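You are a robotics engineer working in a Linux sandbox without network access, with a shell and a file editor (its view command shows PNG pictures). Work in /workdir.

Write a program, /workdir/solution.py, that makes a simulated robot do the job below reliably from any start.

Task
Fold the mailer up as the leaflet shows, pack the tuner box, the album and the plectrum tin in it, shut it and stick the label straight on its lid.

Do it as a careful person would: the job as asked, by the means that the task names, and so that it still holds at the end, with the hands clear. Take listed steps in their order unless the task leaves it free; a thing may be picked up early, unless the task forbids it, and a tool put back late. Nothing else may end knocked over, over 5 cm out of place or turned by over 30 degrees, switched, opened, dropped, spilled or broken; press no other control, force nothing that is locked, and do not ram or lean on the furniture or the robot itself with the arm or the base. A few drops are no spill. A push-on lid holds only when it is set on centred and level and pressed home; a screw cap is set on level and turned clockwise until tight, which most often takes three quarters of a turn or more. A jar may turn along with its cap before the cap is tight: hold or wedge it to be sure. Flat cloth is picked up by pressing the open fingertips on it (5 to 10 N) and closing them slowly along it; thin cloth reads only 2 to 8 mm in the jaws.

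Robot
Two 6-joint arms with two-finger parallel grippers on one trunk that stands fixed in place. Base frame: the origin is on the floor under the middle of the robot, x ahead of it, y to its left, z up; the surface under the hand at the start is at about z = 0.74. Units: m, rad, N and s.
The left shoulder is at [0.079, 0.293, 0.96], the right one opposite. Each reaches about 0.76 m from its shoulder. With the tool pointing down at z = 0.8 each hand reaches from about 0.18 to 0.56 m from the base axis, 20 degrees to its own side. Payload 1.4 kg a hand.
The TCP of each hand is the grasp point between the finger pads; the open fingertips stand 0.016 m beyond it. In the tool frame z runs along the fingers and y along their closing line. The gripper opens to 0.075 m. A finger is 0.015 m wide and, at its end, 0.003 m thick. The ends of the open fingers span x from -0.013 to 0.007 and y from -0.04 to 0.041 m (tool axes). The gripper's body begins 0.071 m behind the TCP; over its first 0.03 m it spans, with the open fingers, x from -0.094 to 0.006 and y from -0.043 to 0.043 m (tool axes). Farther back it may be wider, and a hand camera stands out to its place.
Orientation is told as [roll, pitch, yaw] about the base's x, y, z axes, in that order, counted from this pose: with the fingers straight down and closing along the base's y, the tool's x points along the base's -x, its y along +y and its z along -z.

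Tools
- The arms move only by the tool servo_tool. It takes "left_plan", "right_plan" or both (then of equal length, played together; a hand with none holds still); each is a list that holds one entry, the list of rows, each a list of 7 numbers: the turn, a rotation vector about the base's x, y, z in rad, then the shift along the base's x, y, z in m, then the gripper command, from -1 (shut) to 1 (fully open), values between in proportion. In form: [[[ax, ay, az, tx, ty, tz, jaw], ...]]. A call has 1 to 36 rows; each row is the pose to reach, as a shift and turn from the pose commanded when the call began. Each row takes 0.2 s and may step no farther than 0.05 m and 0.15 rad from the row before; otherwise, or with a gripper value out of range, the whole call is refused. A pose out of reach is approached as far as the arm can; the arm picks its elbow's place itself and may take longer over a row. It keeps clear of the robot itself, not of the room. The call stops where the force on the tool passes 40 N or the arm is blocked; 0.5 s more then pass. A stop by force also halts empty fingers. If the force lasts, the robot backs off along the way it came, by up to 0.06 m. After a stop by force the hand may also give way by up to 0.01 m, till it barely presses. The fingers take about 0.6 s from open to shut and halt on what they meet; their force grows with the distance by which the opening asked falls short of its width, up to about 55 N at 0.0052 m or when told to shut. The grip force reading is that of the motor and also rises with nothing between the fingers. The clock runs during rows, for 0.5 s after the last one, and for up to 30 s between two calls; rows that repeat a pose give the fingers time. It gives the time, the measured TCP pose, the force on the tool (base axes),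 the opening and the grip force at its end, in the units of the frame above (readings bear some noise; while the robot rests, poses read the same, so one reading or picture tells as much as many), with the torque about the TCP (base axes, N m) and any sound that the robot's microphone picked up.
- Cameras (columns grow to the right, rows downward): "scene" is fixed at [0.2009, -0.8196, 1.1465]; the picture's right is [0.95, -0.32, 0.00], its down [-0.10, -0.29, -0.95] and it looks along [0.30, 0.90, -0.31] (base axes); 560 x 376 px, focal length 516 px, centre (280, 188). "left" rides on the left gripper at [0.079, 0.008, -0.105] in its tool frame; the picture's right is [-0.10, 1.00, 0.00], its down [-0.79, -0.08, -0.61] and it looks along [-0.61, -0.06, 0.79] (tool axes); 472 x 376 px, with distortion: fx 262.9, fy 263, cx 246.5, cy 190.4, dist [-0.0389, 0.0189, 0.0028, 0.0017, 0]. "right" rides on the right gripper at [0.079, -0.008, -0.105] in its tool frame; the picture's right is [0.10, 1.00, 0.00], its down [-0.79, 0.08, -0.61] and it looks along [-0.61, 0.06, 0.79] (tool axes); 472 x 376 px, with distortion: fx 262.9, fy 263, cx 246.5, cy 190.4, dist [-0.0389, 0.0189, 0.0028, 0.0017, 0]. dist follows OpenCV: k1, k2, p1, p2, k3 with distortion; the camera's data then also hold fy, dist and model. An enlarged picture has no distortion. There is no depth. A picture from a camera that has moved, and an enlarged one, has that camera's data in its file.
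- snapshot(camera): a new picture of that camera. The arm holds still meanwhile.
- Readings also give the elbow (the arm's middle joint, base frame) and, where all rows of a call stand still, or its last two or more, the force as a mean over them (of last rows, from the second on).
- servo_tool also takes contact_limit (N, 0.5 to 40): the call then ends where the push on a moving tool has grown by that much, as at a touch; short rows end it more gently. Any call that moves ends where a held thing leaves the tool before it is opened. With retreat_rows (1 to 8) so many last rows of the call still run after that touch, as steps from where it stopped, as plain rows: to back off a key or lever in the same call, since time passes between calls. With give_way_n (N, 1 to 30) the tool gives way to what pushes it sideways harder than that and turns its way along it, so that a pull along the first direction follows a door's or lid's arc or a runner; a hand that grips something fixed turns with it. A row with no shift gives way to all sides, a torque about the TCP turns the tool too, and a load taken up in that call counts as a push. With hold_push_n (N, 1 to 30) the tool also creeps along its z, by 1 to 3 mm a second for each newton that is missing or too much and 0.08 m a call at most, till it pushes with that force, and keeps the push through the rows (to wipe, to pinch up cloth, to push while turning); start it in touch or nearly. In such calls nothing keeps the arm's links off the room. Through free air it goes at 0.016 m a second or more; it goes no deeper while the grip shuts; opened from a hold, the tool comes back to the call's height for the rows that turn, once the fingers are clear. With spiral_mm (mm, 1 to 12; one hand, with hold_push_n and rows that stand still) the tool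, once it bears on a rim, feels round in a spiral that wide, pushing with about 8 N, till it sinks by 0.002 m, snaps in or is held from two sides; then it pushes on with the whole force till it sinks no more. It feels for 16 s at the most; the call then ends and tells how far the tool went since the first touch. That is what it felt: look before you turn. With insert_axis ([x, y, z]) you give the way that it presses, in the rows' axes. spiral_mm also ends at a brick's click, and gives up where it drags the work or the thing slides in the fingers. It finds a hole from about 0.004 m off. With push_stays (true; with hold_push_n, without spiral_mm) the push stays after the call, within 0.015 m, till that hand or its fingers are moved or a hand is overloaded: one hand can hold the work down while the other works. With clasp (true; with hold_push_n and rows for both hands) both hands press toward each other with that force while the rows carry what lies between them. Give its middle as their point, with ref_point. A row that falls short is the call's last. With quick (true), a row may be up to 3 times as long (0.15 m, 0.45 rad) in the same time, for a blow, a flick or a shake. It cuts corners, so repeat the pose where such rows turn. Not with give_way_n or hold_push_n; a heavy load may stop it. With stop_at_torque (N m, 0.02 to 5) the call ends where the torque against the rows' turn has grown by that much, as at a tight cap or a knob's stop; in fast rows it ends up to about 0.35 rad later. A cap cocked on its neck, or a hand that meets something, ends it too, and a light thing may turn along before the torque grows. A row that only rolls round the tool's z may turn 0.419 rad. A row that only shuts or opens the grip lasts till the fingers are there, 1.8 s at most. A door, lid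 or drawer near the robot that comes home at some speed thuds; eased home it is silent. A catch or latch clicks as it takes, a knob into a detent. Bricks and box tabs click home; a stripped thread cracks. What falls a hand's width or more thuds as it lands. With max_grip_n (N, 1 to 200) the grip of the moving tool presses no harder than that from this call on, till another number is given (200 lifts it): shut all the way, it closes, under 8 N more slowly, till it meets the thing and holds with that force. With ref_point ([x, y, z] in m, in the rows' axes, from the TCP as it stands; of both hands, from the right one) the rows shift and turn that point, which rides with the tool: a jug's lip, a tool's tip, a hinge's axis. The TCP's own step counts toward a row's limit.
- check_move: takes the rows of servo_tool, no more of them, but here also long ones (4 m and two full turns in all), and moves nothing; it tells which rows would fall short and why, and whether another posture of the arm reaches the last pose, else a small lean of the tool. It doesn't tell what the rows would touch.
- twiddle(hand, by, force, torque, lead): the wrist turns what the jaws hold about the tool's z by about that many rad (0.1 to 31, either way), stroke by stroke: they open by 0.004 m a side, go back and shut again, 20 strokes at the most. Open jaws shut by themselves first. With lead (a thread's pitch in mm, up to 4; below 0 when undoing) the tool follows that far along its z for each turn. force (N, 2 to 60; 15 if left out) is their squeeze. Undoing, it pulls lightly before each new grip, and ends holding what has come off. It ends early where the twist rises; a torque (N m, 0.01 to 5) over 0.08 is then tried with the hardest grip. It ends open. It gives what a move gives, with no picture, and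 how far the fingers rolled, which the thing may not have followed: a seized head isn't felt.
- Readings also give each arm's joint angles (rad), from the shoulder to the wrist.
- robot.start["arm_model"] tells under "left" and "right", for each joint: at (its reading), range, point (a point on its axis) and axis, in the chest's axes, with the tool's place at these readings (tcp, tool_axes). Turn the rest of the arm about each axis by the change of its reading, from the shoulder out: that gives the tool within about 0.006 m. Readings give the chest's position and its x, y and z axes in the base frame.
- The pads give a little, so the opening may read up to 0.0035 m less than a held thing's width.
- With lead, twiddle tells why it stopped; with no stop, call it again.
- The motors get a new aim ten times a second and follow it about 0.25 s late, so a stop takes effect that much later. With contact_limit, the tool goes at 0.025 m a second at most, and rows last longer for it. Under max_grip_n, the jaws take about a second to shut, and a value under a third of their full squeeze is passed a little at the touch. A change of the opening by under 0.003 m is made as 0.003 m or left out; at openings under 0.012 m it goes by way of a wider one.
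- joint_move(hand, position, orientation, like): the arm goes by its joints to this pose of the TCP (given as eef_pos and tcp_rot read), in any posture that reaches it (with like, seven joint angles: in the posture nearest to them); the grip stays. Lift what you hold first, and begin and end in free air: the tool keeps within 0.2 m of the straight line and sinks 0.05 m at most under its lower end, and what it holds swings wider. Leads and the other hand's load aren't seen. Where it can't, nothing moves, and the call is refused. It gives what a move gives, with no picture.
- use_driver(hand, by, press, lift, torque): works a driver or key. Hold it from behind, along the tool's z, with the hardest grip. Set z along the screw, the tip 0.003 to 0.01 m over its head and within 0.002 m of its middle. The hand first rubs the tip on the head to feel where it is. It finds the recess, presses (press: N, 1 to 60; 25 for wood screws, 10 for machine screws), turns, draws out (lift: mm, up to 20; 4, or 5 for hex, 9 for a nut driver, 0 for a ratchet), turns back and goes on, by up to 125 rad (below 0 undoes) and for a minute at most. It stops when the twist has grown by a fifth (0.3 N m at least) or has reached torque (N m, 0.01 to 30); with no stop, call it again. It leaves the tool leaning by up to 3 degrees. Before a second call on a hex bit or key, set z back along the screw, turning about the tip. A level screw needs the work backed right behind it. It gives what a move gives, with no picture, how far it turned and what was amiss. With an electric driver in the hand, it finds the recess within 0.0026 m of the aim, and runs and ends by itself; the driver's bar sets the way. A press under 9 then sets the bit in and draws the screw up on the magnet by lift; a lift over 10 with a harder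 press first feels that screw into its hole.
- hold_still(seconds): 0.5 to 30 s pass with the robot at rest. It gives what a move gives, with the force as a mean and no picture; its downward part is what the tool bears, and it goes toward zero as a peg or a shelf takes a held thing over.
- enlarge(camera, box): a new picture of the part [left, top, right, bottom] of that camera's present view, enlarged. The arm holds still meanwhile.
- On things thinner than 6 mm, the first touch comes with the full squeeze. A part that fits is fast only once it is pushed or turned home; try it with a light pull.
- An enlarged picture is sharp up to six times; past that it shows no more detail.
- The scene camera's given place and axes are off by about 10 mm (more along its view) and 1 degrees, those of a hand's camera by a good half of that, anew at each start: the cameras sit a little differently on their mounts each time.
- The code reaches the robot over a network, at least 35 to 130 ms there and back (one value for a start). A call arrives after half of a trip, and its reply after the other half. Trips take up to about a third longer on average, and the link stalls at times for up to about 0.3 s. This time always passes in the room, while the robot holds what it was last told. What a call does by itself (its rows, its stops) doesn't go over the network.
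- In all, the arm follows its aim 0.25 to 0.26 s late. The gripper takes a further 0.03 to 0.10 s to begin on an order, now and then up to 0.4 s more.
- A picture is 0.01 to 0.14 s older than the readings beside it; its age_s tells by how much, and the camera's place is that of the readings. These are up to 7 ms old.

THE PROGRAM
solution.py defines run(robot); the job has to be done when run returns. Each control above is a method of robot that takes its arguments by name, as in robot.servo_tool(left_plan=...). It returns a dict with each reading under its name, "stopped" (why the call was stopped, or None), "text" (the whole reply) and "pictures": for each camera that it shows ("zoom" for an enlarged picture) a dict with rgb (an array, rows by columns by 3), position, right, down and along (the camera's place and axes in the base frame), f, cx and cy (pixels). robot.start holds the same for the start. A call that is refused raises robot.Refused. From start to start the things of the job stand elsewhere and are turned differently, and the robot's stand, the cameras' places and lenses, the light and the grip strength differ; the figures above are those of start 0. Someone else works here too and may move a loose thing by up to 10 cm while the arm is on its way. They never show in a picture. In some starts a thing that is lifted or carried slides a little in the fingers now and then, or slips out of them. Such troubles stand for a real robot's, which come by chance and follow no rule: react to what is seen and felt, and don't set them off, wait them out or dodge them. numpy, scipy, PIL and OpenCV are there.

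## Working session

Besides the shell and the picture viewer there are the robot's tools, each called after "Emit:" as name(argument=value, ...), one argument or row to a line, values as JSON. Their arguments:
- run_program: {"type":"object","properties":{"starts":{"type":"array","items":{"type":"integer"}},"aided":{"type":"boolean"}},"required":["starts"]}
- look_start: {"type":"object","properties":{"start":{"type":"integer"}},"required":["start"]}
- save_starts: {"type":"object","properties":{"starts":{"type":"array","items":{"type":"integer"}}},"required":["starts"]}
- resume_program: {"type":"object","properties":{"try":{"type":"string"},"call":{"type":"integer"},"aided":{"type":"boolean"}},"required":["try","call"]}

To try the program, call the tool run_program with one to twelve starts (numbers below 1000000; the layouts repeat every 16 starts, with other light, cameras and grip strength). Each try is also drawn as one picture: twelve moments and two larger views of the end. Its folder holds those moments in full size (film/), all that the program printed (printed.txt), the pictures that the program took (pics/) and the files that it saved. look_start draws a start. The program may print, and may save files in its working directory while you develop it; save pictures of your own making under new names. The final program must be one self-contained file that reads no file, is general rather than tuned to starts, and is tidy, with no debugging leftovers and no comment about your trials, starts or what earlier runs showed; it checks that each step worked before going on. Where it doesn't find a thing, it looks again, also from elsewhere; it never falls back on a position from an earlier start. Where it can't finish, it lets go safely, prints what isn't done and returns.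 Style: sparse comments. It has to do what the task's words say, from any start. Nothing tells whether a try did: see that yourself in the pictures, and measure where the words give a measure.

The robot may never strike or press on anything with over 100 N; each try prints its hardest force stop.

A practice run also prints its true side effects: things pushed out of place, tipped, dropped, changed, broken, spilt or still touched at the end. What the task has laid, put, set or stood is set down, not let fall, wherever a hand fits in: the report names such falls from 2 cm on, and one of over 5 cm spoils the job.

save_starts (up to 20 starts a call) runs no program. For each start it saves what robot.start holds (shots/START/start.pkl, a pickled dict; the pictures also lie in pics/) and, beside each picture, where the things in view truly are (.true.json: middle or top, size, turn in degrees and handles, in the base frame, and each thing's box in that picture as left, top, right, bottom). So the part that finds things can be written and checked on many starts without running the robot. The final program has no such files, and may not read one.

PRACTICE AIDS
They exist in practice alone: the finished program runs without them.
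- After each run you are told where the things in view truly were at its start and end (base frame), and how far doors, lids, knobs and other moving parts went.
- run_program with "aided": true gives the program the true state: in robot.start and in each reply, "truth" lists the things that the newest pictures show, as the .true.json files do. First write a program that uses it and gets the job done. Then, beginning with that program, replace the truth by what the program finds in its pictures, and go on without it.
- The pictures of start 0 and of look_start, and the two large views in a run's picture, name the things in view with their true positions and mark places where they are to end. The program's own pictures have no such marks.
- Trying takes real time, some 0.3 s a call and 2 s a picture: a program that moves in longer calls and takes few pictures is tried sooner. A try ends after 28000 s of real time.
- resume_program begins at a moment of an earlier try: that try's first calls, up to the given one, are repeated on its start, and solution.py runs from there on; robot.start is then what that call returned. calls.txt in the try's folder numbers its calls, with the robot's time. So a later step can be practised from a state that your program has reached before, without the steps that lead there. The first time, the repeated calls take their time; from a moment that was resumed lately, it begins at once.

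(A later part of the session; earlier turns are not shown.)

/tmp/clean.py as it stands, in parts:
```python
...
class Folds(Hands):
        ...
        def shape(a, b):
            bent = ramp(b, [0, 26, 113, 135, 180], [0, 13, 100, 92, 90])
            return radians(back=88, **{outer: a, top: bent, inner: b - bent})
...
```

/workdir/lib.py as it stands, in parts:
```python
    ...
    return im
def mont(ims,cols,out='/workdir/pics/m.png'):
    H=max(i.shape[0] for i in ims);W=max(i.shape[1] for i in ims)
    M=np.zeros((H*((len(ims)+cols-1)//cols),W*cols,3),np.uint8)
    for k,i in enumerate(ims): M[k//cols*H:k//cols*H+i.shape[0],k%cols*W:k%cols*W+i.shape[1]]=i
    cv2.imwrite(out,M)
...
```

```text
truly, at the start (base frame, m): mailer middle [0.364, -0.008, 0.741], turned -90.0 degrees; tuner box middle [0.432, 0.293, 0.749], turned 22.0 degrees; mailer inside top [0.368, -0.008, 0.743], turned -90.0 degrees; album middle [0.573, 0.24, 0.748], turned 86.0 degrees; plectrum tin middle [0.256, 0.31, 0.748], turned -111.0 degrees; label middle [0.484, -0.266, 0.815], turned -97.0 degrees; mailer left inner wall middle [0.365, 0.201, 0.741], turned to 0.0 degrees (shut 90.0, open 0.0); mailer left wall top middle [0.365, 0.167, 0.741], turned to 0.0 degrees (shut 90.0, open 0.0); mailer left outer wall middle [0.365, 0.132, 0.741], turned to 0.0 degrees (shut 90.0, open 0.0); mailer left front ear middle [0.268, 0.128, 0.741], turned to -0.0 degrees (shut 90.0, open 0.0); mailer left back ear middle [0.461, 0.126, 0.741], turned to 0.0 degrees (shut 90.0, open 0.0); mailer right front ear middle [0.266, -0.142, 0.741], turned to -0.0 degrees (shut 90.0, open 0.0); mailer front wall middle [0.266, -0.007, 0.741], turned to 0.0 degrees (shut 90.0, open 0.0); mailer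 right outer wall middle [0.362, -0.148, 0.741], turned to 0.0 degrees (shut 90.0, open 0.0); mailer right wall top middle [0.362, -0.183, 0.741], turned to 0.0 degrees (shut 90.0, open 0.0); mailer right inner wall middle [0.362, -0.217, 0.741], turned to 0.0 degrees (shut 90.0, open 0.0)
truly, at the end (base frame, m): label middle [0.366, -0.005, 0.804], turned -93.0 degrees; mailer left wall top middle [0.373, 0.113, 0.804], turned to 92.4 degrees (shut 90.0, open 0.0); mailer right wall top middle [0.353, -0.096, 0.804], turned to 92.0 degrees (shut 90.0, open 0.0); mailer left lid wing middle [0.372, 0.104, 0.779], turned to 92.3 degrees (shut 90.0, open 0.0); mailer left outer wall middle [0.373, 0.117, 0.773], turned to 89.6 degrees (shut 90.0, open 0.0); mailer left inner wall middle [0.373, 0.11, 0.773], turned to 87.0 degrees (shut 90.0, open 0.0); mailer right lid wing middle [0.353, -0.087, 0.779], turned to 93.0 degrees (shut 90.0, open 0.0); mailer right outer wall middle [0.353, -0.099, 0.773], turned to 89.6 degrees (shut 90.0, open 0.0); mailer right inner wall middle [0.353, -0.092, 0.773], turned to 87.4 degrees (shut 90.0, open 0.0); mailer lid middle [0.363, 0.009, 0.802], turned to 90.9 degrees (shut 90.0, open 0.0); label feeder middle [0.51, -0.269, 0.777], turned -97.0 degrees; mailer front wall middle [0.296, 0.015, 0.773], turned to 89.2 degrees (shut 90.0, open 0.0); mailer tuck flap middle [0.299, 0.015, 0.772], turned to 88.7 degrees (shut 90.0, open 0.0)
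truly, parts that move: mailer left inner wall turns from 90 (shut) to 0 (open) degrees: 0 at the start, 0 to 109 on the way, 87 at the end; mailer left wall top turns from 90 (shut) to 0 (open) degrees: 0 at the start, 0 to 98.1 on the way, 92.4 at the end; mailer left outer wall turns from 90 (shut) to 0 (open) degrees: 0 at the start, 0 to 90.3 on the way, 89.6 at the end; mailer left front ear turns from 90 (shut) to 0 (open) degrees: -0 at the start, -23.8 to 142.6 on the way, 89.6 at the end; mailer left back ear turns from 90 (shut) to 0 (open) degrees: 0 at the start, -27.8 to 156.7 on the way, 89.6 at the end; mailer right front ear turns from 90 (shut) to 0 (open) degrees: -0 at the start, -23.8 to 153.7 on the way, 89.6 at the end; mailer front wall turns from 90 (shut) to 0 (open) degrees: 0 at the start, 0 to 146.4 on the way, 89.2 at the end; mailer right outer wall turns from 90 (shut) to 0 (open) degrees: 0 at the start, 0 to 90.4 on the way, 89.6 at the end
The mailer is packed, shut and labelled.

start 164: the program ran to its end; ended at 1648 s after 808 calls; force stops 3, the hardest at 40 N; side effects: none; picture: runs/103_start164/film.png
truly, at the start (base frame, m): mailer middle [0.417, 0.001, 0.741], turned -85.0 degrees; tuner box middle [0.536, 0.284, 0.749], turned -3.0 degrees; mailer inside top [0.421, 0.002, 0.743], turned -85.0 degrees; album middle [0.648, 0.322, 0.748], turned 68.0 degrees; plectrum tin middle [0.405, 0.314, 0.748], turned 26.0 degrees; label middle [0.59, -0.22, 0.815], turned -90.0 degrees; mailer right inner wall middle [0.434, -0.207, 0.741], turned to 0.0 degrees (shut 90.0, open 0.0); mailer right wall top middle [0.431, -0.173, 0.741], turned to 0.0 degrees (shut 90.0, open 0.0); mailer right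 front ear middle [0.332, -0.141, 0.741], turned to -0.0 degrees (shut 90.0, open 0.0); mailer right outer wall middle [0.429, -0.138, 0.741], turned to 0.0 degrees (shut 90.0, open 0.0); label feeder middle [0.616, -0.22, 0.777], turned -90.0 degrees; mailer right back ear middle [0.525, -0.125, 0.741], turned to 0.0 degrees (shut 90.0, open 0.0); mailer left inner wall middle [0.4, 0.21, 0.741], turned to 0.0 degrees (shut 90.0, open 0.0)
truly, at the end (base frame, m): label middle [0.381, 0.002, 0.804], turned -89.0 degrees; mailer left wall top middle [0.377, 0.129, 0.804], turned to 91.5 degrees (shut 90.0, open 0.0); mailer right wall top middle [0.375, -0.082, 0.804], turned to 92.3 degrees (shut 90.0, open 0.0); mailer left lid wing middle [0.376, 0.119, 0.779], turned to 93.3 degrees (shut 90.0, open 0.0); mailer left outer wall middle [0.377, 0.132, 0.773], turned to 89.6 degrees (shut 90.0, open 0.0); mailer left inner wall middle [0.377, 0.125, 0.773], turned to 87.8 degrees (shut 90.0, open 0.0); mailer right lid wing middle [0.375, -0.072, 0.779], turned to 92.6 degrees (shut 90.0, open 0.0); mailer right outer wall middle [0.375, -0.085, 0.773], turned to 89.6 degrees (shut 90.0, open 0.0); mailer right inner wall middle [0.375, -0.078, 0.773], turned to 87.1 degrees (shut 90.0, open 0.0); mailer lid middle [0.376, 0.024, 0.802], turned to 90.9 degrees (shut 90.0, open 0.0); mailer front wall middle [0.309, 0.024, 0.773], turned to 89.2 degrees (shut 90.0, open 0.0); mailer tuck flap middle [0.312, 0.024, 0.772], turned to 88.7 degrees (shut 90.0, open 0.0)
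truly, parts that move: mailer right inner wall turns from 90 (shut) to 0 (open) degrees: 0 at the start, -0.2 to 104.9 on the way, 87.1 at the end; mailer right wall top turns from 90 (shut) to 0 (open) degrees: 0 at the start, 0 to 98.4 on the way, 92.3 at the end; mailer right front ear turns from 90 (shut) to 0 (open) degrees: -0 at the start, -16.7 to 152.3 on the way, 89.6 at the end; mailer right outer wall turns from 90 (shut) to 0 (open) degrees: 0 at the start, 0 to 90.5 on the way, 89.6 at the end; mailer right back ear turns from 90 (shut) to 0 (open) degrees: 0 at the start, -13.5 to 160.8 on the way, 89.6 at the end; mailer left inner wall turns from 90 (shut) to 0 (open) degrees: 0 at the start, -0.1 to 109.3 on the way, 87.8 at the end; mailer left wall top turns from 90 (shut) to 0 (open) degrees: 0 at the start, 0 to 97.5 on the way, 91.5 at the end; mailer left front ear turns from 90 (shut) to 0 (open) degrees: -0 at the start, -16.7 to 144.3 on the way, 89.6 at the end
The mailer is packed, shut and labelled.

start 165: the program ran to its end; ended at 1694 s after 795 calls; force stops 3, the hardest at 40 N; side effects: none; picture: runs/103_start165/film.png
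truly, at the start (base frame, m): mailer middle [0.324, -0.087, 0.741], turned -91.0 degrees; tuner box middle [0.447, 0.258, 0.749], turned -147.0 degrees; mailer inside top [0.328, -0.087, 0.743], turned -91.0 degrees; album middle [0.515, 0.158, 0.748], turned -170.0 degrees; plectrum tin middle [0.26, 0.208, 0.748], turned -129.0 degrees; label middle [0.467, -0.363, 0.815], turned -78.0 degrees; mailer left wall top middle [0.326, 0.088, 0.741], turned to 0.0 degrees (shut 90.0, open 0.0); mailer left inner wall middle [0.326, 0.123, 0.741], turned to 0.0 degrees (shut 90.0, open 0.0); mailer left outer wall middle [0.325, 0.053, 0.741], turned to 0.0 degrees (shut 90.0, open 0.0); mailer left front ear middle [0.229, 0.05, 0.741], turned to -0.0 degrees (shut 90.0, open 0.0); mailer left back ear middle [0.422, 0.047, 0.741], turned to 0.0 degrees (shut 90.0, open 0.0); mailer front wall middle [0.226, -0.085, 0.741], turned to 0.0 degrees (shut 90.0, open 0.0); mailer back wall middle [0.422, -0.088, 0.741], turned to -0.0 degrees (shut 90.0, open 0.0); mailer right outer wall middle [0.322, -0.226, 0.741], turned to 0.0 degrees (shut 90.0, open 0.0); mailer right front ear middle [0.225, -0.22, 0.741], turned to -0.0 degrees (shut 90.0, open 0.0); mailer right back ear middle [0.419, -0.223, 0.741], turned to 0.0 degrees (shut 90.0, open 0.0)
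truly, at the end (base frame, m): label middle [0.356, 0.002, 0.804], turned -90.0 degrees; mailer right wall top middle [0.352, -0.081, 0.804], turned to 91.8 degrees (shut 90.0, open 0.0); mailer left wall top middle [0.354, 0.13, 0.804], turned to 90.5 degrees (shut 90.0, open 0.0); mailer right lid wing middle [0.351, -0.072, 0.779], turned to 92.7 degrees (shut 90.0, open 0.0); mailer right outer wall middle [0.352, -0.084, 0.773], turned to 89.6 degrees (shut 90.0, open 0.0); mailer left lid wing middle [0.353, 0.12, 0.779], turned to 92.9 degrees (shut 90.0, open 0.0); mailer right inner wall middle [0.352, -0.077, 0.773], turned to 87.5 degrees (shut 90.0, open 0.0); mailer left outer wall middle [0.354, 0.133, 0.773], turned to 89.6 degrees (shut 90.0, open 0.0); mailer left inner wall middle [0.354, 0.126, 0.773], turned to 88.9 degrees (shut 90.0, open 0.0); mailer lid middle [0.353, 0.024, 0.802], turned to 90.9 degrees (shut 90.0, open 0.0); mailer front wall middle [0.286, 0.025, 0.773], turned to 89.2 degrees (shut 90.0, open 0.0); mailer tuck flap middle [0.289, 0.025, 0.772], turned to 88.8 degrees (shut 90.0, open 0.0); label feeder middle [0.493, -0.358, 0.777], turned -78.0 degrees
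truly, parts that move: mailer left wall top turns from 90 (shut) to 0 (open) degrees: 0 at the start, 0 to 98 on the way, 90.5 at the end; mailer left inner wall turns from 90 (shut) to 0 (open) degrees: 0 at the start, -0.1 to 110.2 on the way, 88.9 at the end; mailer left outer wall turns from 90 (shut) to 0 (open) degrees: 0 at the start, -0.1 to 90.4 on the way, 89.6 at the end; mailer left front ear turns from 90 (shut) to 0 (open) degrees: -0 at the start, -21 to 145.4 on the way, 89.6 at the end; mailer left back ear turns from 90 (shut) to 0 (open) degrees: 0 at the start, -27.5 to 151.7 on the way, 89.6 at the end; mailer front wall turns from 90 (shut) to 0 (open) degrees: 0 at the start, 0 to 145.3 on the way, 89.2 at the end; mailer back wall turns from 90 (shut) to 0 (open) degrees: -0 at the start, -0 to 147.3 on the way, 91.2 at the end; mailer right outer wall turns from 90 (shut) to 0 (open) degrees: 0 at the start, 0 to 90.4 on the way, 89.6 at the end
The mailer is packed, shut and labelled.

start 166: the program ran to its end; ended at 1602 s after 744 calls; force stops 0; side effects: none; picture: runs/103_start166/film.png
truly, at the start (base frame, m): mailer middle [0.333, -0.123, 0.741], turned -93.0 degrees; tuner box middle [0.37, 0.202, 0.749], turned 116.0 degrees; mailer inside top [0.337, -0.123, 0.743], turned -93.0 degrees; album middle [0.613, 0.132, 0.748], turned 165.0 degrees; plectrum tin middle [0.275, 0.187, 0.748], turned -89.0 degrees; label middle [0.505, -0.37, 0.815], turned -95.0 degrees; mailer left inner wall middle [0.345, 0.086, 0.741], turned to 0.0 degrees (shut 90.0, open 0.0); mailer right back ear middle [0.421, -0.263, 0.741], turned to 0.0 degrees (shut 90.0, open 0.0); mailer right outer wall middle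 [0.324, -0.263, 0.741], turned to 0.0 degrees (shut 90.0, open 0.0); mailer left wall top middle [0.343, 0.052, 0.741], turned to 0.0 degrees (shut 90.0, open 0.0); mailer back wall middle [0.431, -0.129, 0.741], turned to -0.0 degrees (shut 90.0, open 0.0); mailer right wall top middle [0.322, -0.297, 0.741], turned to 0.0 degrees (shut 90.0, open 0.0); mailer left outer wall middle [0.341, 0.017, 0.741], turned to 0.0 degrees (shut 90.0, open 0.0); mailer left front ear middle [0.244, 0.017, 0.741], turned to -0.0 degrees (shut 90.0, open 0.0); mailer right inner wall middle [0.32, -0.332, 0.741], turned to 0.0 degrees (shut 90.0, open 0.0); mailer right lid wing middle [0.521, -0.255, 0.741], turned to 0.0 degrees (shut 90.0, open 0.0)
truly, at the end (base frame, m): label middle [0.341, -0.007, 0.804], turned -92.0 degrees; mailer left wall top middle [0.342, 0.124, 0.804], turned to 92.0 degrees (shut 90.0, open 0.0); mailer right wall top middle [0.337, -0.087, 0.804], turned to 91.8 degrees (shut 90.0, open 0.0); mailer left front ear middle [0.305, 0.124, 0.772], turned to 89.6 degrees (shut 90.0, open 0.0); mailer left lid wing middle [0.342, 0.114, 0.779], turned to 92.7 degrees (shut 90.0, open 0.0); mailer left outer wall middle [0.342, 0.127, 0.773], turned to 89.6 degrees (shut 90.0, open 0.0); mailer left inner wall middle [0.342, 0.12, 0.773], turned to 87.3 degrees (shut 90.0, open 0.0); mailer right lid wing middle [0.337, -0.078, 0.779], turned to 92.5 degrees (shut 90.0, open 0.0); mailer right outer wall middle [0.337, -0.09, 0.773], turned to 89.6 degrees (shut 90.0, open 0.0); mailer right inner wall middle [0.338, -0.083, 0.773], turned to 87.5 degrees (shut 90.0, open 0.0); mailer lid middle [0.34, 0.018, 0.802], turned to 90.9 degrees (shut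 90.0, open 0.0); mailer front wall middle [0.273, 0.02, 0.773], turned to 89.2 degrees (shut 90.0, open 0.0); mailer tuck flap middle [0.276, 0.02, 0.772], turned to 88.7 degrees (shut 90.0, open 0.0); mailer back wall middle [0.406, 0.017, 0.773], turned to 91.2 degrees (shut 90.0, open 0.0)
truly, parts that move: mailer left inner wall turns from 90 (shut) to 0 (open) degrees: 0 at the start, -0.1 to 110 on the way, 87.3 at the end; mailer right back ear turns from 90 (shut) to 0 (open) degrees: 0 at the start, -13.2 to 160.6 on the way, 89.6 at the end; mailer right outer wall turns from 90 (shut) to 0 (open) degrees: 0 at the start, 0 to 90.4 on the way, 89.6 at the end; mailer left wall top turns from 90 (shut) to 0 (open) degrees: 0 at the start, 0 to 98 on the way, 92 at the end; mailer back wall turns from 90 (shut) to 0 (open) degrees: -0 at the start, -0.1 to 147.3 on the way, 91.2 at the end; mailer right wall top turns from 90 (shut) to 0 (open) degrees: 0 at the start, 0 to 98.2 on the way, 91.8 at the end; mailer left outer wall turns from 90 (shut) to 0 (open) degrees: 0 at the start, -0.1 to 90.4 on the way, 89.6 at the end; mailer left front ear turns from 90 (shut) to 0 (open) degrees: -0 at the start, -25 to 142.9 on the way, 89.6 at the end
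The mailer is packed, shut and labelled.

start 167: the program ran to its end; ended at 1829 s after 857 calls; force stops 1, the hardest at 40 N; side effects: none; picture: runs/103_start167/film.png
truly, at the start (base frame, m): mailer middle [0.357, -0.152, 0.741], turned -107.0 degrees; tuner box middle [0.413, 0.193, 0.749], turned -82.0 degrees; mailer inside top [0.361, -0.154, 0.743], turned -107.0 degrees; album middle [0.608, 0.075, 0.748], turned 138.0 degrees; plectrum tin middle [0.297, 0.194, 0.748], turned 51.0 degrees; label middle [0.445, -0.439, 0.815], turned -88.0 degrees; mailer right outer wall middle [0.315, -0.286, 0.741], turned to 0.0 degrees (shut 90.0, open 0.0); mailer back wall middle [0.451, -0.182, 0.741], turned to -0.0 degrees (shut 90.0, open 0.0); mailer front wall middle [0.263, -0.123, 0.741], turned to 0.0 degrees (shut 90.0, open 0.0); mailer right back ear middle [0.409, -0.31, 0.741], turned to 0.0 degrees (shut 90.0, open 0.0); mailer right wall top middle [0.305, -0.319, 0.741], turned to 0.0 degrees (shut 90.0, open 0.0); mailer right front ear middle [0.224, -0.253, 0.741], turned to -0.0 degrees (shut 90.0, open 0.0); mailer right inner wall middle [0.295, -0.352, 0.741], turned to 0.0 degrees (shut 90.0, open 0.0); mailer left outer wall middle [0.398, -0.019, 0.741], turned to 0.0 degrees (shut 90.0, open 0.0); mailer lid middle [0.543, -0.21, 0.741], turned to -0.0 degrees (shut 90.0, open 0.0); mailer left back ear middle [0.489, -0.052, 0.741], turned to 0.0 degrees (shut 90.0, open 0.0)
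truly, at the end (base frame, m): label middle [0.358, 0.027, 0.804], turned -92.0 degrees; mailer left wall top middle [0.355, 0.137, 0.804], turned to 92.1 degrees (shut 90.0, open 0.0); mailer right wall top middle [0.353, -0.074, 0.804], turned to 92.9 degrees (shut 90.0, open 0.0); mailer left lid wing middle [0.354, 0.127, 0.779], turned to 92.9 degrees (shut 90.0, open 0.0); mailer left outer wall middle [0.355, 0.14, 0.773], turned to 89.6 degrees (shut 90.0, open 0.0); mailer left inner wall middle [0.355, 0.133, 0.773], turned to 87.3 degrees (shut 90.0, open 0.0); mailer right lid wing middle [0.353, -0.064, 0.779], turned to 93.2 degrees (shut 90.0, open 0.0); mailer right outer wall middle [0.353, -0.077, 0.773], turned to 89.6 degrees (shut 90.0, open 0.0); mailer right inner wall middle [0.353, -0.07, 0.773], turned to 86.4 degrees (shut 90.0, open 0.0); mailer lid middle [0.354, 0.032, 0.802], turned to 90.9 degrees (shut 90.0, open 0.0); mailer front wall middle [0.287, 0.032, 0.773], turned to 89.2 degrees (shut 90.0, open 0.0); mailer tuck flap middle [0.29, 0.032, 0.772], turned to 88.8 degrees (shut 90.0, open 0.0)
truly, parts that move: mailer right outer wall turns from 90 (shut) to 0 (open) degrees: 0 at the start, -0.1 to 90.4 on the way, 89.6 at the end; mailer back wall turns from 90 (shut) to 0 (open) degrees: -0 at the start, -0 to 148 on the way, 91.2 at the end; mailer front wall turns from 90 (shut) to 0 (open) degrees: 0 at the start, 0 to 144.5 on the way, 89.2 at the end; mailer right back ear turns from 90 (shut) to 0 (open) degrees: 0 at the start, -13.4 to 157.9 on the way, 89.6 at the end; mailer right wall top turns from 90 (shut) to 0 (open) degrees: 0 at the start, 0 to 98.2 on the way, 92.9 at the end; mailer right front ear turns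 from 90 (shut) to 0 (open) degrees: -0 at the start, -18.7 to 149.2 on the way, 89.6 at the end; mailer right inner wall turns from 90 (shut) to 0 (open) degrees: 0 at the start, 0 to 103.2 on the way, 86.4 at the end; mailer left outer wall turns from 90 (shut) to 0 (open) degrees: 0 at the start, -0.1 to 90.3 on the way, 89.6 at the end
The mailer is packed, shut and labelled.

start 168: the program ran to its end; ended at 1647 s after 767 calls; force stops 2, the hardest at 40 N; side effects: none; picture: runs/103_start168/film.png
truly, at the start (base frame, m): mailer middle [0.334, -0.023, 0.741], turned -75.0 degrees; tuner box middle [0.42, 0.273, 0.749], turned -60.0 degrees; mailer inside top [0.337, -0.022, 0.743], turned -75.0 degrees; album middle [0.568, 0.243, 0.748], turned 164.0 degrees; plectrum tin middle [0.284, 0.309, 0.748], turned 4.0 degrees; label middle [0.532, -0.329, 0.815], turned -93.0 degrees; mailer right outer wall middle [0.369, -0.158, 0.741], turned to 0.0 degrees (shut 90.0, open 0.0); mailer right front ear middle [0.274, -0.178, 0.741], turned to -0.0 degrees (shut 90.0, open 0.0); mailer front wall middle [0.239, -0.047, 0.741], turned to 0.0 degrees (shut 90.0, open 0.0); mailer right wall top middle [0.377, -0.192, 0.741], turned to 0.0 degrees (shut 90.0, open 0.0); mailer left wall top middle [0.29, 0.146, 0.741], turned to 0.0 degrees (shut 90.0, open 0.0); mailer left inner wall middle [0.281, 0.18, 0.741], turned to 0.0 degrees (shut 90.0, open 0.0); mailer right inner wall middle [0.386, -0.225, 0.741], turned to 0.0 degrees (shut 90.0, open 0.0); mailer left outer wall middle [0.299, 0.113, 0.741], turned to 0.0 degrees (shut 90.0, open 0.0); mailer right back ear middle [0.461, -0.129, 0.741], turned to 0.0 degrees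 (shut 90.0, open 0.0); mailer back wall middle [0.429, 0.002, 0.741], turned to -0.0 degrees (shut 90.0, open 0.0)
truly, at the end (base frame, m): label middle [0.341, 0.0, 0.804], turned -93.0 degrees; mailer left wall top middle [0.343, 0.127, 0.804], turned to 90.6 degrees (shut 90.0, open 0.0); mailer right wall top middle [0.334, -0.083, 0.804], turned to 91.9 degrees (shut 90.0, open 0.0); mailer left lid wing middle [0.342, 0.118, 0.779], turned to 92.7 degrees (shut 90.0, open 0.0); mailer left outer wall middle [0.343, 0.131, 0.773], turned to 89.6 degrees (shut 90.0, open 0.0); mailer left inner wall middle [0.342, 0.123, 0.773], turned to 88.8 degrees (shut 90.0, open 0.0); mailer right lid wing middle [0.333, -0.074, 0.779], turned to 91.7 degrees (shut 90.0, open 0.0); mailer right outer wall middle [0.333, -0.086, 0.773], turned to 89.6 degrees (shut 90.0, open 0.0); mailer right inner wall middle [0.334, -0.079, 0.773], turned to 87.5 degrees (shut 90.0, open 0.0); mailer lid middle [0.338, 0.022, 0.802], turned to 90.8 degrees (shut 90.0, open 0.0); mailer front wall middle [0.271, 0.025, 0.773], turned to 89.2 degrees (shut 90.0, open 0.0); mailer tuck flap middle [0.274, 0.025, 0.772], turned to 88.8 degrees (shut 90.0, open 0.0); mailer back wall middle [0.404, 0.019, 0.773], turned to 91.2 degrees (shut 90.0, open 0.0)
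truly, parts that move: mailer right outer wall turns from 90 (shut) to 0 (open) degrees: 0 at the start, 0 to 90.4 on the way, 89.6 at the end; mailer right front ear turns from 90 (shut) to 0 (open) degrees: -0 at the start, -22.1 to 149.9 on the way, 89.6 at the end; mailer front wall turns from 90 (shut) to 0 (open) degrees: 0 at the start, 0 to 145.7 on the way, 89.2 at the end; mailer right wall top turns from 90 (shut) to 0 (open) degrees: 0 at the start, 0 to 98.2 on the way, 91.9 at the end; mailer left wall top turns from 90 (shut) to 0 (open) degrees: 0 at the start, 0 to 98 on the way, 90.6 at the end; mailer left inner wall turns from 90 (shut) to 0 (open) degrees: 0 at the start, 0 to 111.4 on the way, 88.8 at the end; mailer right inner wall turns from 90 (shut) to 0 (open) degrees: 0 at the start, -0.1 to 110.8 on the way, 87.5 at the end; mailer left outer wall turns from 90 (shut) to 0 (open) degrees: 0 at the start, -0.1 to 90.4 on the way, 89.6 at the end
The mailer is packed, shut and labelled.

start 169: the program ran to its end; ended at 1603 s after 775 calls; force stops 0; side effects: none; picture: runs/103_start169/film.png
truly, at the start (base frame, m): mailer middle [0.433, 0.034, 0.741], turned -107.0 degrees; tuner box middle [0.352, 0.353, 0.749], turned 142.0 degrees; mailer inside top [0.437, 0.033, 0.743], turned -107.0 degrees; album middle [0.554, 0.33, 0.748], turned -171.0 degrees; plectrum tin middle [0.625, 0.25, 0.748], turned 67.0 degrees; label middle [0.531, -0.246, 0.815], turned -84.0 degrees; mailer right front ear middle [0.302, -0.067, 0.741], turned to -0.0 degrees (shut 90.0, open 0.0); mailer right outer wall middle [0.393, -0.1, 0.742], turned to 0.0 degrees (shut 90.0, open 0.0); mailer right wall top middle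 [0.382, -0.134, 0.742], turned to 0.0 degrees (shut 90.0, open 0.0); mailer right inner wall middle [0.372, -0.166, 0.742], turned to 0.0 degrees (shut 90.0, open 0.0); mailer left front ear middle [0.38, 0.191, 0.741], turned to 0.0 degrees (shut 90.0, open 0.0); mailer front wall middle [0.34, 0.062, 0.741], turned to 0.0 degrees (shut 90.0, open 0.0); mailer right back ear middle [0.487, -0.123, 0.742], turned to 0.0 degrees (shut 90.0, open 0.0); mailer left wall top middle [0.484, 0.201, 0.742], turned to 0.0 degrees (shut 90.0, open 0.0); mailer left outer wall middle [0.474, 0.168, 0.742], turned to 0.0 degrees (shut 90.0, open 0.0); mailer left inner wall middle [0.494, 0.234, 0.742], turned to 0.0 degrees (shut 90.0, open 0.0)
truly, at the end (base frame, m): label middle [0.347, -0.005, 0.804], turned -91.0 degrees; mailer left wall top middle [0.353, 0.119, 0.804], turned to 92.4 degrees (shut 90.0, open 0.0); mailer right wall top middle [0.346, -0.091, 0.804], turned to 92.5 degrees (shut 90.0, open 0.0); mailer left front ear middle [0.316, 0.12, 0.772], turned to 89.6 degrees (shut 90.0, open 0.0); mailer left lid wing middle [0.352, 0.11, 0.779], turned to 92.7 degrees (shut 90.0, open 0.0); mailer left outer wall middle [0.353, 0.122, 0.773], turned to 89.6 degrees (shut 90.0, open 0.0); mailer left inner wall middle [0.353, 0.115, 0.773], turned to 87.0 degrees (shut 90.0, open 0.0); mailer right lid wing middle [0.345, -0.082, 0.779], turned to 92.5 degrees (shut 90.0, open 0.0); mailer right outer wall middle [0.346, -0.095, 0.773], turned to 89.6 degrees (shut 90.0, open 0.0); mailer right inner wall middle [0.346, -0.087, 0.773], turned to 86.9 degrees (shut 90.0, open 0.0); mailer lid middle [0.349, 0.014, 0.802], turned to 90.8 degrees (shut 90.0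, open 0.0); mailer front wall middle [0.282, 0.016, 0.773], turned to 89.2 degrees (shut 90.0, open 0.0); mailer tuck flap middle [0.285, 0.016, 0.772], turned to 88.8 degrees (shut 90.0, open 0.0)
truly, parts that move: mailer right front ear turns from 90 (shut) to 0 (open) degrees: -0 at the start, -18.8 to 151 on the way, 89.6 at the end; mailer right outer wall turns from 90 (shut) to 0 (open) degrees: 0 at the start, 0 to 90.4 on the way, 89.6 at the end; mailer right wall top turns from 90 (shut) to 0 (open) degrees: 0 at the start, 0 to 98.3 on the way, 92.5 at the end; mailer right inner wall turns from 90 (shut) to 0 (open) degrees: 0 at the start, 0 to 110.8 on the way, 86.9 at the end; mailer left front ear turns from 90 (shut) to 0 (open) degrees: 0 at the start, -18.8 to 143.4 on the way, 89.6 at the end; mailer front wall turns from 90 (shut) to 0 (open) degrees: 0 at the start, 0 to 144.5 on the way, 89.2 at the end; mailer right back ear turns from 90 (shut) to 0 (open) degrees: 0 at the start, -13.4 to 154.5 on the way, 89.6 at the end; mailer left wall top turns from 90 (shut) to 0 (open) degrees: 0 at the start, 0 to 98 on the way, 92.4 at the end
The mailer is packed, shut and labelled.

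start 170: the program ran to its end; ended at 1613 s after 743 calls; force stops 2, the hardest at 40 N; side effects: none; picture: runs/103_start170/film.png
truly, at the start (base frame, m): mailer middle [0.334, 0.061, 0.741], turned -98.0 degrees; tuner box middle [0.457, 0.365, 0.749], turned 88.0 degrees; mailer inside top [0.338, 0.061, 0.743], turned -98.0 degrees; album middle [0.571, 0.39, 0.748], turned -20.0 degrees; plectrum tin middle [0.321, 0.416, 0.748], turned 74.0 degrees; label middle [0.499, -0.239, 0.815], turned -82.0 degrees; mailer right front ear middle [0.219, -0.058, 0.741], turned to -0.0 degrees (shut 90.0, open 0.0); mailer right outer wall middle [0.314, -0.077, 0.741], turned to 0.0 degrees (shut 90.0, open 0.0); mailer front wall middle [0.237, 0.075, 0.741], turned to 0.0 degrees (shut 90.0, open 0.0); mailer right wall top middle [0.309, -0.112, 0.741], turned to 0.0 degrees (shut 90.0, open 0.0); mailer right inner wall middle [0.304, -0.146, 0.741], turned to 0.0 degrees (shut 90.0, open 0.0); mailer right back ear middle [0.41, -0.086, 0.741], turned to 0.0 degrees (shut 90.0, open 0.0); mailer back wall middle [0.431, 0.047, 0.741], turned to -0.0 degrees (shut 90.0, open 0.0); mailer left front ear middle [0.258, 0.209, 0.741], turned to -0.0 degrees (shut 90.0, open 0.0); mailer left outer wall middle [0.354, 0.2, 0.741], turned to 0.0 degrees (shut 90.0, open 0.0); mailer right lid wing middle [0.51, -0.086, 0.741], turned to 0.0 degrees (shut 90.0, open 0.0)
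truly, at the end (base frame, m): label middle [0.357, -0.019, 0.804], turned -95.0 degrees; mailer left wall top middle [0.365, 0.111, 0.804], turned to 91.6 degrees (shut 90.0, open 0.0); mailer right wall top middle [0.348, -0.098, 0.804], turned to 91.9 degrees (shut 90.0, open 0.0); mailer left lid wing middle [0.364, 0.102, 0.779], turned to 92.3 degrees (shut 90.0, open 0.0); mailer left outer wall middle [0.365, 0.115, 0.773], turned to 89.6 degrees (shut 90.0, open 0.0); mailer left inner wall middle [0.364, 0.107, 0.773], turned to 87.7 degrees (shut 90.0, open 0.0); mailer right lid wing middle [0.349, -0.089, 0.779], turned to 93.3 degrees (shut 90.0, open 0.0); mailer right outer wall middle [0.348, -0.102, 0.773], turned to 89.6 degrees (shut 90.0, open 0.0); mailer right inner wall middle [0.349, -0.095, 0.773], turned to 87.4 degrees (shut 90.0, open 0.0); mailer lid middle [0.357, 0.006, 0.802], turned to 90.8 degrees (shut 90.0, open 0.0); mailer front wall middle [0.29, 0.012, 0.773], turned to 89.2 degrees (shut 90.0, open 0.0); mailer tuck flap middle [0.293, 0.011, 0.772], turned to 88.8 degrees (shut 90.0, open 0.0); label feeder middle [0.525, -0.235, 0.777], turned -81.0 degrees
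truly, parts that move: mailer right front ear turns from 90 (shut) to 0 (open) degrees: -0 at the start, -21.4 to 149.6 on the way, 89.6 at the end; mailer right outer wall turns from 90 (shut) to 0 (open) degrees: 0 at the start, -0.1 to 90.4 on the way, 89.6 at the end; mailer front wall turns from 90 (shut) to 0 (open) degrees: 0 at the start, 0 to 145.5 on the way, 89.2 at the end; mailer right wall top turns from 90 (shut) to 0 (open) degrees: 0 at the start, 0 to 98.2 on the way, 91.9 at the end; mailer right inner wall turns from 90 (shut) to 0 (open) degrees: 0 at the start, -0.1 to 110.8 on the way, 87.4 at the end; mailer right back ear turns from 90 (shut) to 0 (open) degrees: 0 at the start, -13.3 to 162.9 on the way, 89.6 at the end; mailer back wall turns from 90 (shut) to 0 (open) degrees: -0 at the start, -0 to 147.5 on the way, 91.2 at the end; mailer left front ear turns from 90 (shut) to 0 (open) degrees: -0 at the start, -21.4 to 145.7 on the way, 89.6 at the end
The mailer is packed, shut and labelled.

start 171: the program ran to its end; ended at 1713 s after 839 calls; force stops 1, the hardest at 40 N; side effects: none; picture: runs/103_start171/film.png
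truly, at the start (base frame, m): mailer middle [0.451, 0.023, 0.741], turned -124.0 degrees; tuner box middle [0.515, 0.325, 0.749], turned -86.0 degrees; mailer inside top [0.454, 0.021, 0.743], turned -124.0 degrees; album middle [0.69, 0.208, 0.748], turned -127.0 degrees; plectrum tin middle [0.363, 0.254, 0.748], turned 112.0 degrees; label middle [0.523, -0.302, 0.815], turned -99.0 degrees; mailer left front ear middle [0.447, 0.189, 0.741], turned to -0.0 degrees (shut 90.0, open 0.0); mailer front wall middle [0.37, 0.078, 0.741], turned to 0.0 degrees (shut 90.0, open 0.0); mailer right front ear middle [0.295, -0.034, 0.741], turned to -0.0 degrees (shut 90.0, open 0.0); mailer right wall top middle [0.352, -0.121, 0.741], turned to 0.0 degrees (shut 90.0, open 0.0); mailer right inner wall middle [0.333, -0.149, 0.741], turned to 0.0 degrees (shut 90.0, open 0.0); mailer right outer wall middle [0.372, -0.092, 0.741], turned to 0.0 degrees (shut 90.0, open 0.0); mailer left outer wall middle [0.53, 0.139, 0.741], turned to 0.0 degrees (shut 90.0, open 0.0); mailer left wall top middle [0.55, 0.168, 0.741], turned to 0.0 degrees (shut 90.0, open 0.0); mailer left inner wall middle [0.569, 0.196, 0.741], turned to 0.0 degrees (shut 90.0, open 0.0); mailer right back ear middle [0.455, -0.143, 0.741], turned to 0.0 degrees (shut 90.0, open 0.0)
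truly, at the end (base frame, m): mailer middle [0.314, 0.012, 0.741], turned -97.0 degrees; plectrum tin middle [0.32, 0.054, 0.751], turned 84.0 degrees; label middle [0.523, -0.302, 0.815], turned -99.0 degrees; mailer left lid wing middle [0.341, 0.13, 0.843], turned to -3.8 degrees (shut 90.0, open 0.0); mailer right lid wing middle [0.299, -0.083, 0.822], turned to 93.1 degrees (shut 90.0, open 0.0); mailer tuck flap middle [0.256, 0.019, 0.853], turned to 86.9 degrees (shut 90.0, open 0.0); mailer right wall top middle [0.3, -0.093, 0.804], turned to 91.3 degrees (shut 90.0, open 0.0); mailer left wall top middle [0.327, 0.116, 0.804], turned to 94.2 degrees (shut 90.0, open 0.0); mailer lid middle [0.326, 0.01, 0.84], turned to 56.1 degrees (shut 90.0, open 0.0); mailer right outer wall middle [0.3, -0.096, 0.773], turned to 89.6 degrees (shut 90.0, open 0.0); mailer left outer wall middle [0.328, 0.119, 0.773], turned to 89.6 degrees (shut 90.0, open 0.0); mailer left inner wall middle [0.327, 0.112, 0.773], turned to 85.1 degrees (shut 90.0, open 0.0); mailer front wall middle [0.248, 0.02, 0.773], turned to 89.5 degrees (shut 90.0, open 0.0); mailer back wall middle [0.38, 0.003, 0.773], turned to 90.4 degrees (shut 90.0, open 0.0)
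truly, parts that move: mailer left front ear turns from 90 (shut) to 0 (open) degrees: -0 at the start, -20.7 to 145.4 on the way, 89.6 at the end; mailer front wall turns from 90 (shut) to 0 (open) degrees: 0 at the start, 0 to 145.2 on the way, 89.5 at the end; mailer right front ear turns from 90 (shut) to 0 (open) degrees: -0 at the start, -20.7 to 148 on the way, 89.6 at the end; mailer right wall top turns from 90 (shut) to 0 (open) degrees: 0 at the start, 0 to 98.3 on the way, 91.3 at the end; mailer right inner wall turns from 90 (shut) to 0 (open) degrees: 0 at the start, -0.1 to 110.9 on the way, 88.1 at the end; mailer right outer wall turns from 90 (shut) to 0 (open) degrees: 0 at the start, 0 to 90.4 on the way, 89.6 at the end; mailer left outer wall turns from 90 (shut) to 0 (open) degrees: 0 at the start, -0.1 to 90.4 on the way, 89.6 at the end; mailer left wall top turns from 90 (shut) to 0 (open) degrees: 0 at the start, 0 to 97.9 on the way, 94.2 at the end
Stopped because the lid isn't shut. Not done: shut the lid, stick the label on, smooth the label.
```

```bash
cd /workdir; ls runs/103_start171 runs/103_start171/pics | tail -60 | tr '\n' ' '; echo; ls runs/103_start161/pics | tail -60 | tr '\n' ' '; grep -n "def wing_plan" -B2 -A22 src/folds.py; grep -n "def cage_plan" -A40 src/folds.py
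```

```text
730_zoom.json 730_zoom.png 734_right.json 734_right.png 748_left.json 748_left.png 769_zoom.json 769_zoom.png 770_zoom.json 770_zoom.png 771_zoom.json 771_zoom.png 772_zoom.json 772_zoom.png 773_zoom.json 773_zoom.png 774_zoom.json 774_zoom.png 778_right.json 778_right.png 793_left.json 793_left.png 813_zoom.json 813_zoom.png 814_zoom.json 814_zoom.png 815_zoom.json 815_zoom.png 816_zoom.json 816_zoom.png 817_zoom.json 817_zoom.png 818_zoom.json 818_zoom.png 823_right.json 823_right.png 838_left.json 838_left.png 858_zoom.json 858_zoom.png 859_zoom.json 859_zoom.png 860_zoom.json 860_zoom.png 861_zoom.json 861_zoom.png 862_zoom.json 862_zoom.png 863_zoom.json 863_zoom.png 867_right.json 867_right.png 880_left.json 880_left.png 900_zoom.json 900_zoom.png 901_zoom.json 901_zoom.png 902_zoom.json 902_zoom.png 
798_zoom.json 798_zoom.png 799_zoom.json 799_zoom.png 803_left.json 803_left.png 813_right.json 813_right.png 823_zoom.json 823_zoom.png 824_zoom.json 824_zoom.png 825_zoom.json 825_zoom.png 826_zoom.json 826_zoom.png 827_zoom.json 827_zoom.png 828_zoom.json 828_zoom.png 832_right.json 832_right.png 837_zoom.json 837_zoom.png 838_right.json 838_right.png 839_zoom.json 839_zoom.png 843_zoom.json 843_zoom.png 844_zoom.json 844_zoom.png 845_zoom.json 845_zoom.png 849_left.json 849_left.png 859_right.json 859_right.png 869_zoom.json 869_zoom.png 870_zoom.json 870_zoom.png 871_zoom.json 871_zoom.png 872_zoom.json 872_zoom.png 873_zoom.json 873_zoom.png 874_zoom.json 874_zoom.png 878_left.json 878_left.png 888_right.json 888_right.png 898_zoom.json 898_zoom.png 899_zoom.json 899_zoom.png 900_zoom.json 900_zoom.png 211-        return self.plan(arm, [aims + [self.pinch(*grasp, radians(tuck=66, lid=-4), 0.024, back, firm=15) for back in (0, 0.06)]], 2)
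212-
213:    def wing_plan(self, arm, extra=0.0):
214-        """One finger pushes a lid wing round, extra farther out; the other passes behind the lid, and they crimp the crease."""
215-        k, wing, choices = arm.side, "wing_" + NAME[arm.side], []
216-        T = self.frame("lid")
217-        R = T[:3, :3]
218-        keys = [(0, 0.056, 0.19, -0.018, 0.05, 0), (0, 0.056, 0.141, -0.018, 0.05, 0)]
219-        for a in (0, 18, 36, 54, 72, 90, 108, 126):
220-            c, n = np.cos(a * D), np.sin(a * D)
221-            give = ramp(a, [0, 18, 54, 90, 126], [-0.003, 0.01, 0.01, 0.006, 0])  # the lid yields to the push
222-            more = ramp(a, [0, 36, 90, 126], [0, extra, extra, 0])
223-            keys.append((a, 0.056, 0.1005 + (0.041 + more / 2) * c + 0.0015 * n, 0.041 * n - 0.0015 * c + give + more,
224-                         ramp(a, [54, 72, 108, 126], [0.05, 0.064, 0.06, 0.044]) + 0.8 * max(more, 0), ramp(a, [54, 90], [4.2, 3.5])))
225-        keys += [(142, 0.06, 0.058, 0.029, 0.033, 2), (148, 0.064, 0.038, 0.029, 0.031, 0), (162, 0.064, 0.038, 0.019, 0.0205, 0), (95, 0.064, 0.15, 0.05, 0.07, 0)]
226-        for s in (-1, 1):
227-            aims = []
228-            for a, height, v, ahead, opening, force in keys:
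229-                leans = [(Y * s, R[:, 2], 20), (Z, R @ [-0.57, -k * 0.82, 0], 8)]
230-                push = force * R @ [0, -k * np.sin(min(a, 100) * D), np.cos(min(a, 100) * D)]
231-                things = self.things([wing] * bool(v < 0.145) + ["lid"] * (a > 100), **radians(**{wing: a}))
232-                aims.append(Aim(app(T, [0.1295 + height, k * v, MID + ahead]), [0, s * opening / 2, 0], leans, opening, push, things))
233-            choices.append(aims)
234-        return self.plan(arm, choices, 4)
235-
236:    def cage_plan(self, arm, keys, other=NOTHING):
237-        """Fingers from above astride the tuck's crease, one on the tuck and one on the lid.
238-
239-        A key is (lid and tuck angles, each tip's mm from the crease, opening in mm or 0 for both to touch, tilt, N down, N back)."""
240-        choices = []
241-        for s in (-1, 1):
242-            aims = []
243-            for lid, tuck, r, reach, opening, tilt, down, back in keys[:1] + keys:
244-                angles = radians(lid=lid, tuck=tuck)
245-                front = app(self.frame("tuck", **angles), [0.259 + r / 1000, 0, 0])
246-                rear = app(self.frame("lid", **angles), [0.259 - reach / 1000, 0, 0])
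247-                across = self.way(np.cos(tilt * D), 0, np.sin(tilt * D)) if opening else unit(rear - front)
248-                width = opening / 1000 or np.linalg.norm(rear - front)
249-                at = (front + across * width / 2 if r else rear - across * width / 2) + 0.03 * Z * (not aims)
250-                leans = [(Y * s, across, 25), (Z, unit(np.cross(self.way(0, 1), across) - 0.45 * self.way(0, arm.side)), 5)]
251-                push = self.way(1, 0) * back - down * Z
252-                aims.append(Aim(at, leans=leans, opening=width, push=push, things=self.things(["lid", "tuck"], **angles), other=other))
253-            choices.append(aims)
254-        return self.plan(arm, choices, 4)
255-
256-    def crimp_plan(self, arm):
257-        """Presses the tuck down along the lid and squeezes their crease."""
258-        now = self.degrees("tuck")
259-        return self.cage_plan(arm, [(0, now, 24, 0, 40, 0, 0, 0), (2, max(now, 86), 24, 0, 38, 0, 3, 0), (3, 105, 27, 0, 36, 0, 4, 0), (2, 122, 30, 0, 32, 0, 4, 0),
260-                                    (0, 138, 31, 0, 26, 0, 2, 0), (0, 155, 32, 0, 18, 0, 0, 0), (0, 100, 38, 0, 52, 0, 0, 0), (0, 45, 48, 0, 52, 0, 0, 0)])
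261-
262-    def close_plan(self, arm, other=NOTHING):
263-        """Rides the tuck's crease down, squeezes the tuck in behind the front wall and presses the lid home."""
264-        lid, tuck = self.degrees("lid"), self.degrees("tuck")
265-        keys = [(13, 90, 20, 0, 34, 0, 4.5, 0), (25, 90, 21, 0, 32, 0, 3.5, 0), (38, 92, 26, 17, 0, 0, 3, 0), (47, 104, 34, 32, 0, 0, 3, 0.5),
266-                (54, 114, 41, 44, 0, 0, 3, 1), (61, 116, 42, 50, 0, 0, 3, 1.5), (69, 112, 32, 50, 0, 0, 3, 1.5), (76, 105, 20, 50, 0, 0, 3, 1.5),
267-                (78, 100, 0, 48, 72, 3, 3, 0), (85, 95, 0, 46, 72, -5, 4, -0.5), (92, 88, 0, 46, 72, -8, 9, -0.5)]
268-        if lid < 30:
269-            start = [(lid, tuck, 20, 0, 36, 0, 0, 0), (lid + 3, tuck + 3, 20, 0, 36, 0, 3, 0)]
270-        else:  # a lid that hangs forward has to be pressed down until it springs against the hand
271-            r, low = min(36 / np.cos(tuck * D / 2), 48), min(lid + 8, 55)
272-            start = [(min(lid, low), tuck, r, r, 0, 0, 0, 0), (low, tuck, r, r, 0, 0, 0, 0), (low, tuck + 8, r - 2, r - 2, 0, 0, 0.5, 0.5),
273-                     (low - 1, 100, 42, 44, 0, 0, 1, 1), (low - 1, 110, 39, 42, 0, 0, 1.5, 1), (low - 1, 118, 37, 41, 0, 0, 2, 1),
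274-                     (56, 118, 37, 41, 0, 0, 2, 1), (63, 117, 36, 43, 0, 0, 2.5, 1.5)]
275-        return self.cage_plan(arm, start + [key for key in keys if key[0] > start[-1][0] + 3], other)
276-
```

View /workdir/runs/103_start171/film.png

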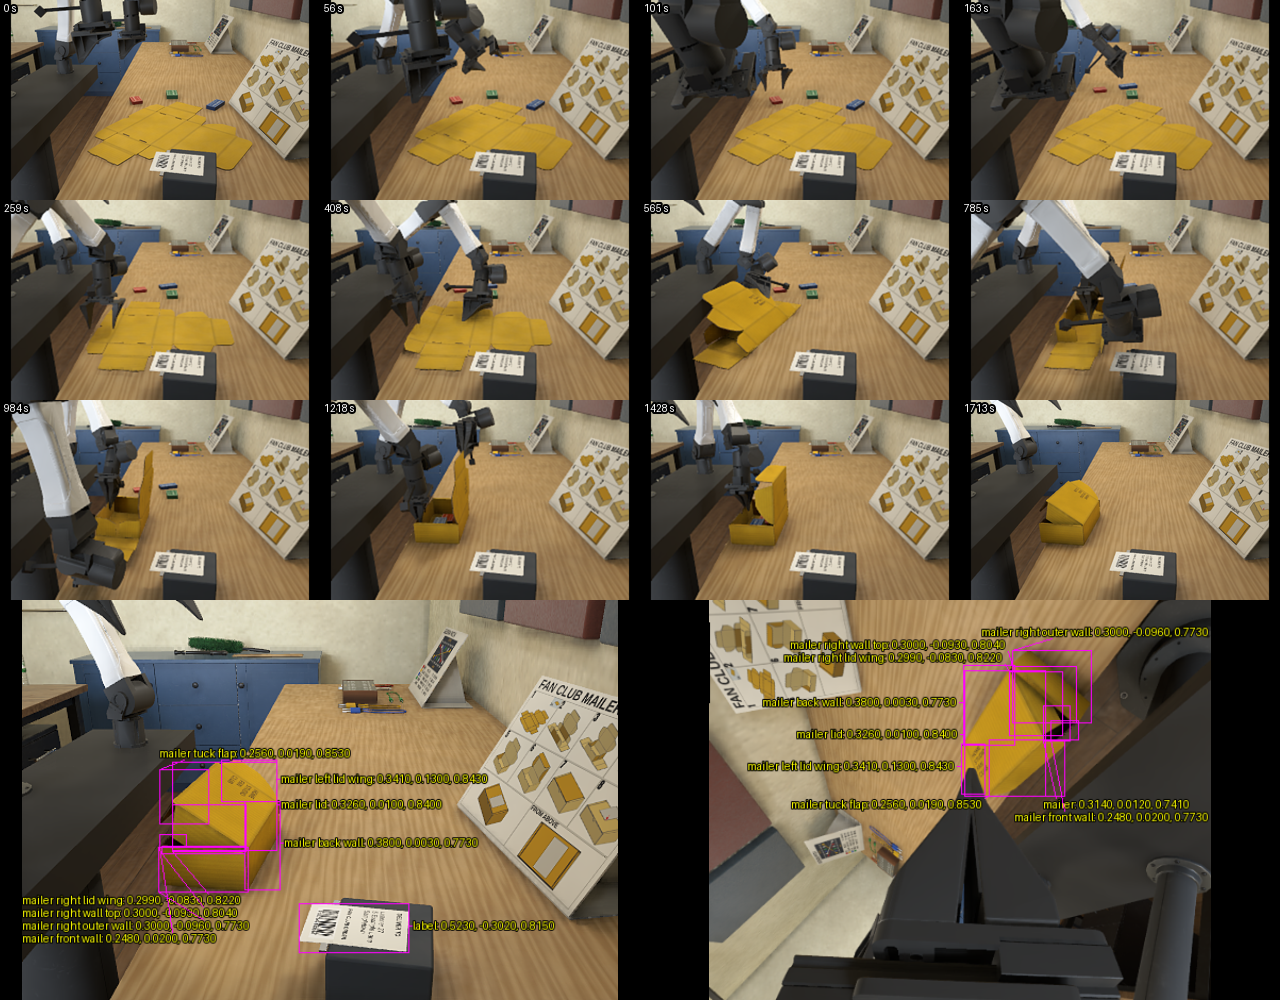

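```bash
cd /workdir; ls runs/103_start171/pics | grep png | tail -48 | tr '\n' ' '; python3 - <<'E'
import cv2,numpy as np,glob
def mont(ims,cols,out):
    H=max(i.shape[0] for i in ims);W=max(i.shape[1] for i in ims)
    M=np.zeros((H*((len(ims)+cols-1)//cols),W*cols,3),np.uint8)
    for k,i in enumerate(ims): M[k//cols*H:k//cols*H+i.shape[0],k%cols*W:k%cols*W+i.shape[1]]=i
    cv2.imwrite(out,M)
fs=sorted(glob.glob('runs/103_start171/pics/*_zoom.png'))
fs=[f for f in fs if 660<int(f.split('/')[-1][:3])<=774]
ims=[]
for f in fs[-20:]:
    i=cv2.resize(cv2.imread(f),(400,300)); cv2.putText(i,f.split('/')[-1],(3,16),0,0.6,(255,255,255),2); ims.append(i)
mont(ims,5,'pics/m.png')
E
```

```text
643_right.png 651_left.png 662_zoom.png 663_zoom.png 664_zoom.png 668_left.png 675_zoom.png 676_zoom.png 677_zoom.png 681_right.png 690_left.png 702_zoom.png 703_zoom.png 704_zoom.png 708_left.png 717_right.png 728_zoom.png 729_zoom.png 730_zoom.png 734_right.png 748_left.png 769_zoom.png 770_zoom.png 771_zoom.png 772_zoom.png 773_zoom.png 774_zoom.png 778_right.png 793_left.png 813_zoom.png 814_zoom.png 815_zoom.png 816_zoom.png 817_zoom.png 818_zoom.png 823_right.png 838_left.png 858_zoom.png 859_zoom.png 860_zoom.png 861_zoom.png 862_zoom.png 863_zoom.png 867_right.png 880_left.png 900_zoom.png 901_zoom.png 902_zoom.png 
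```

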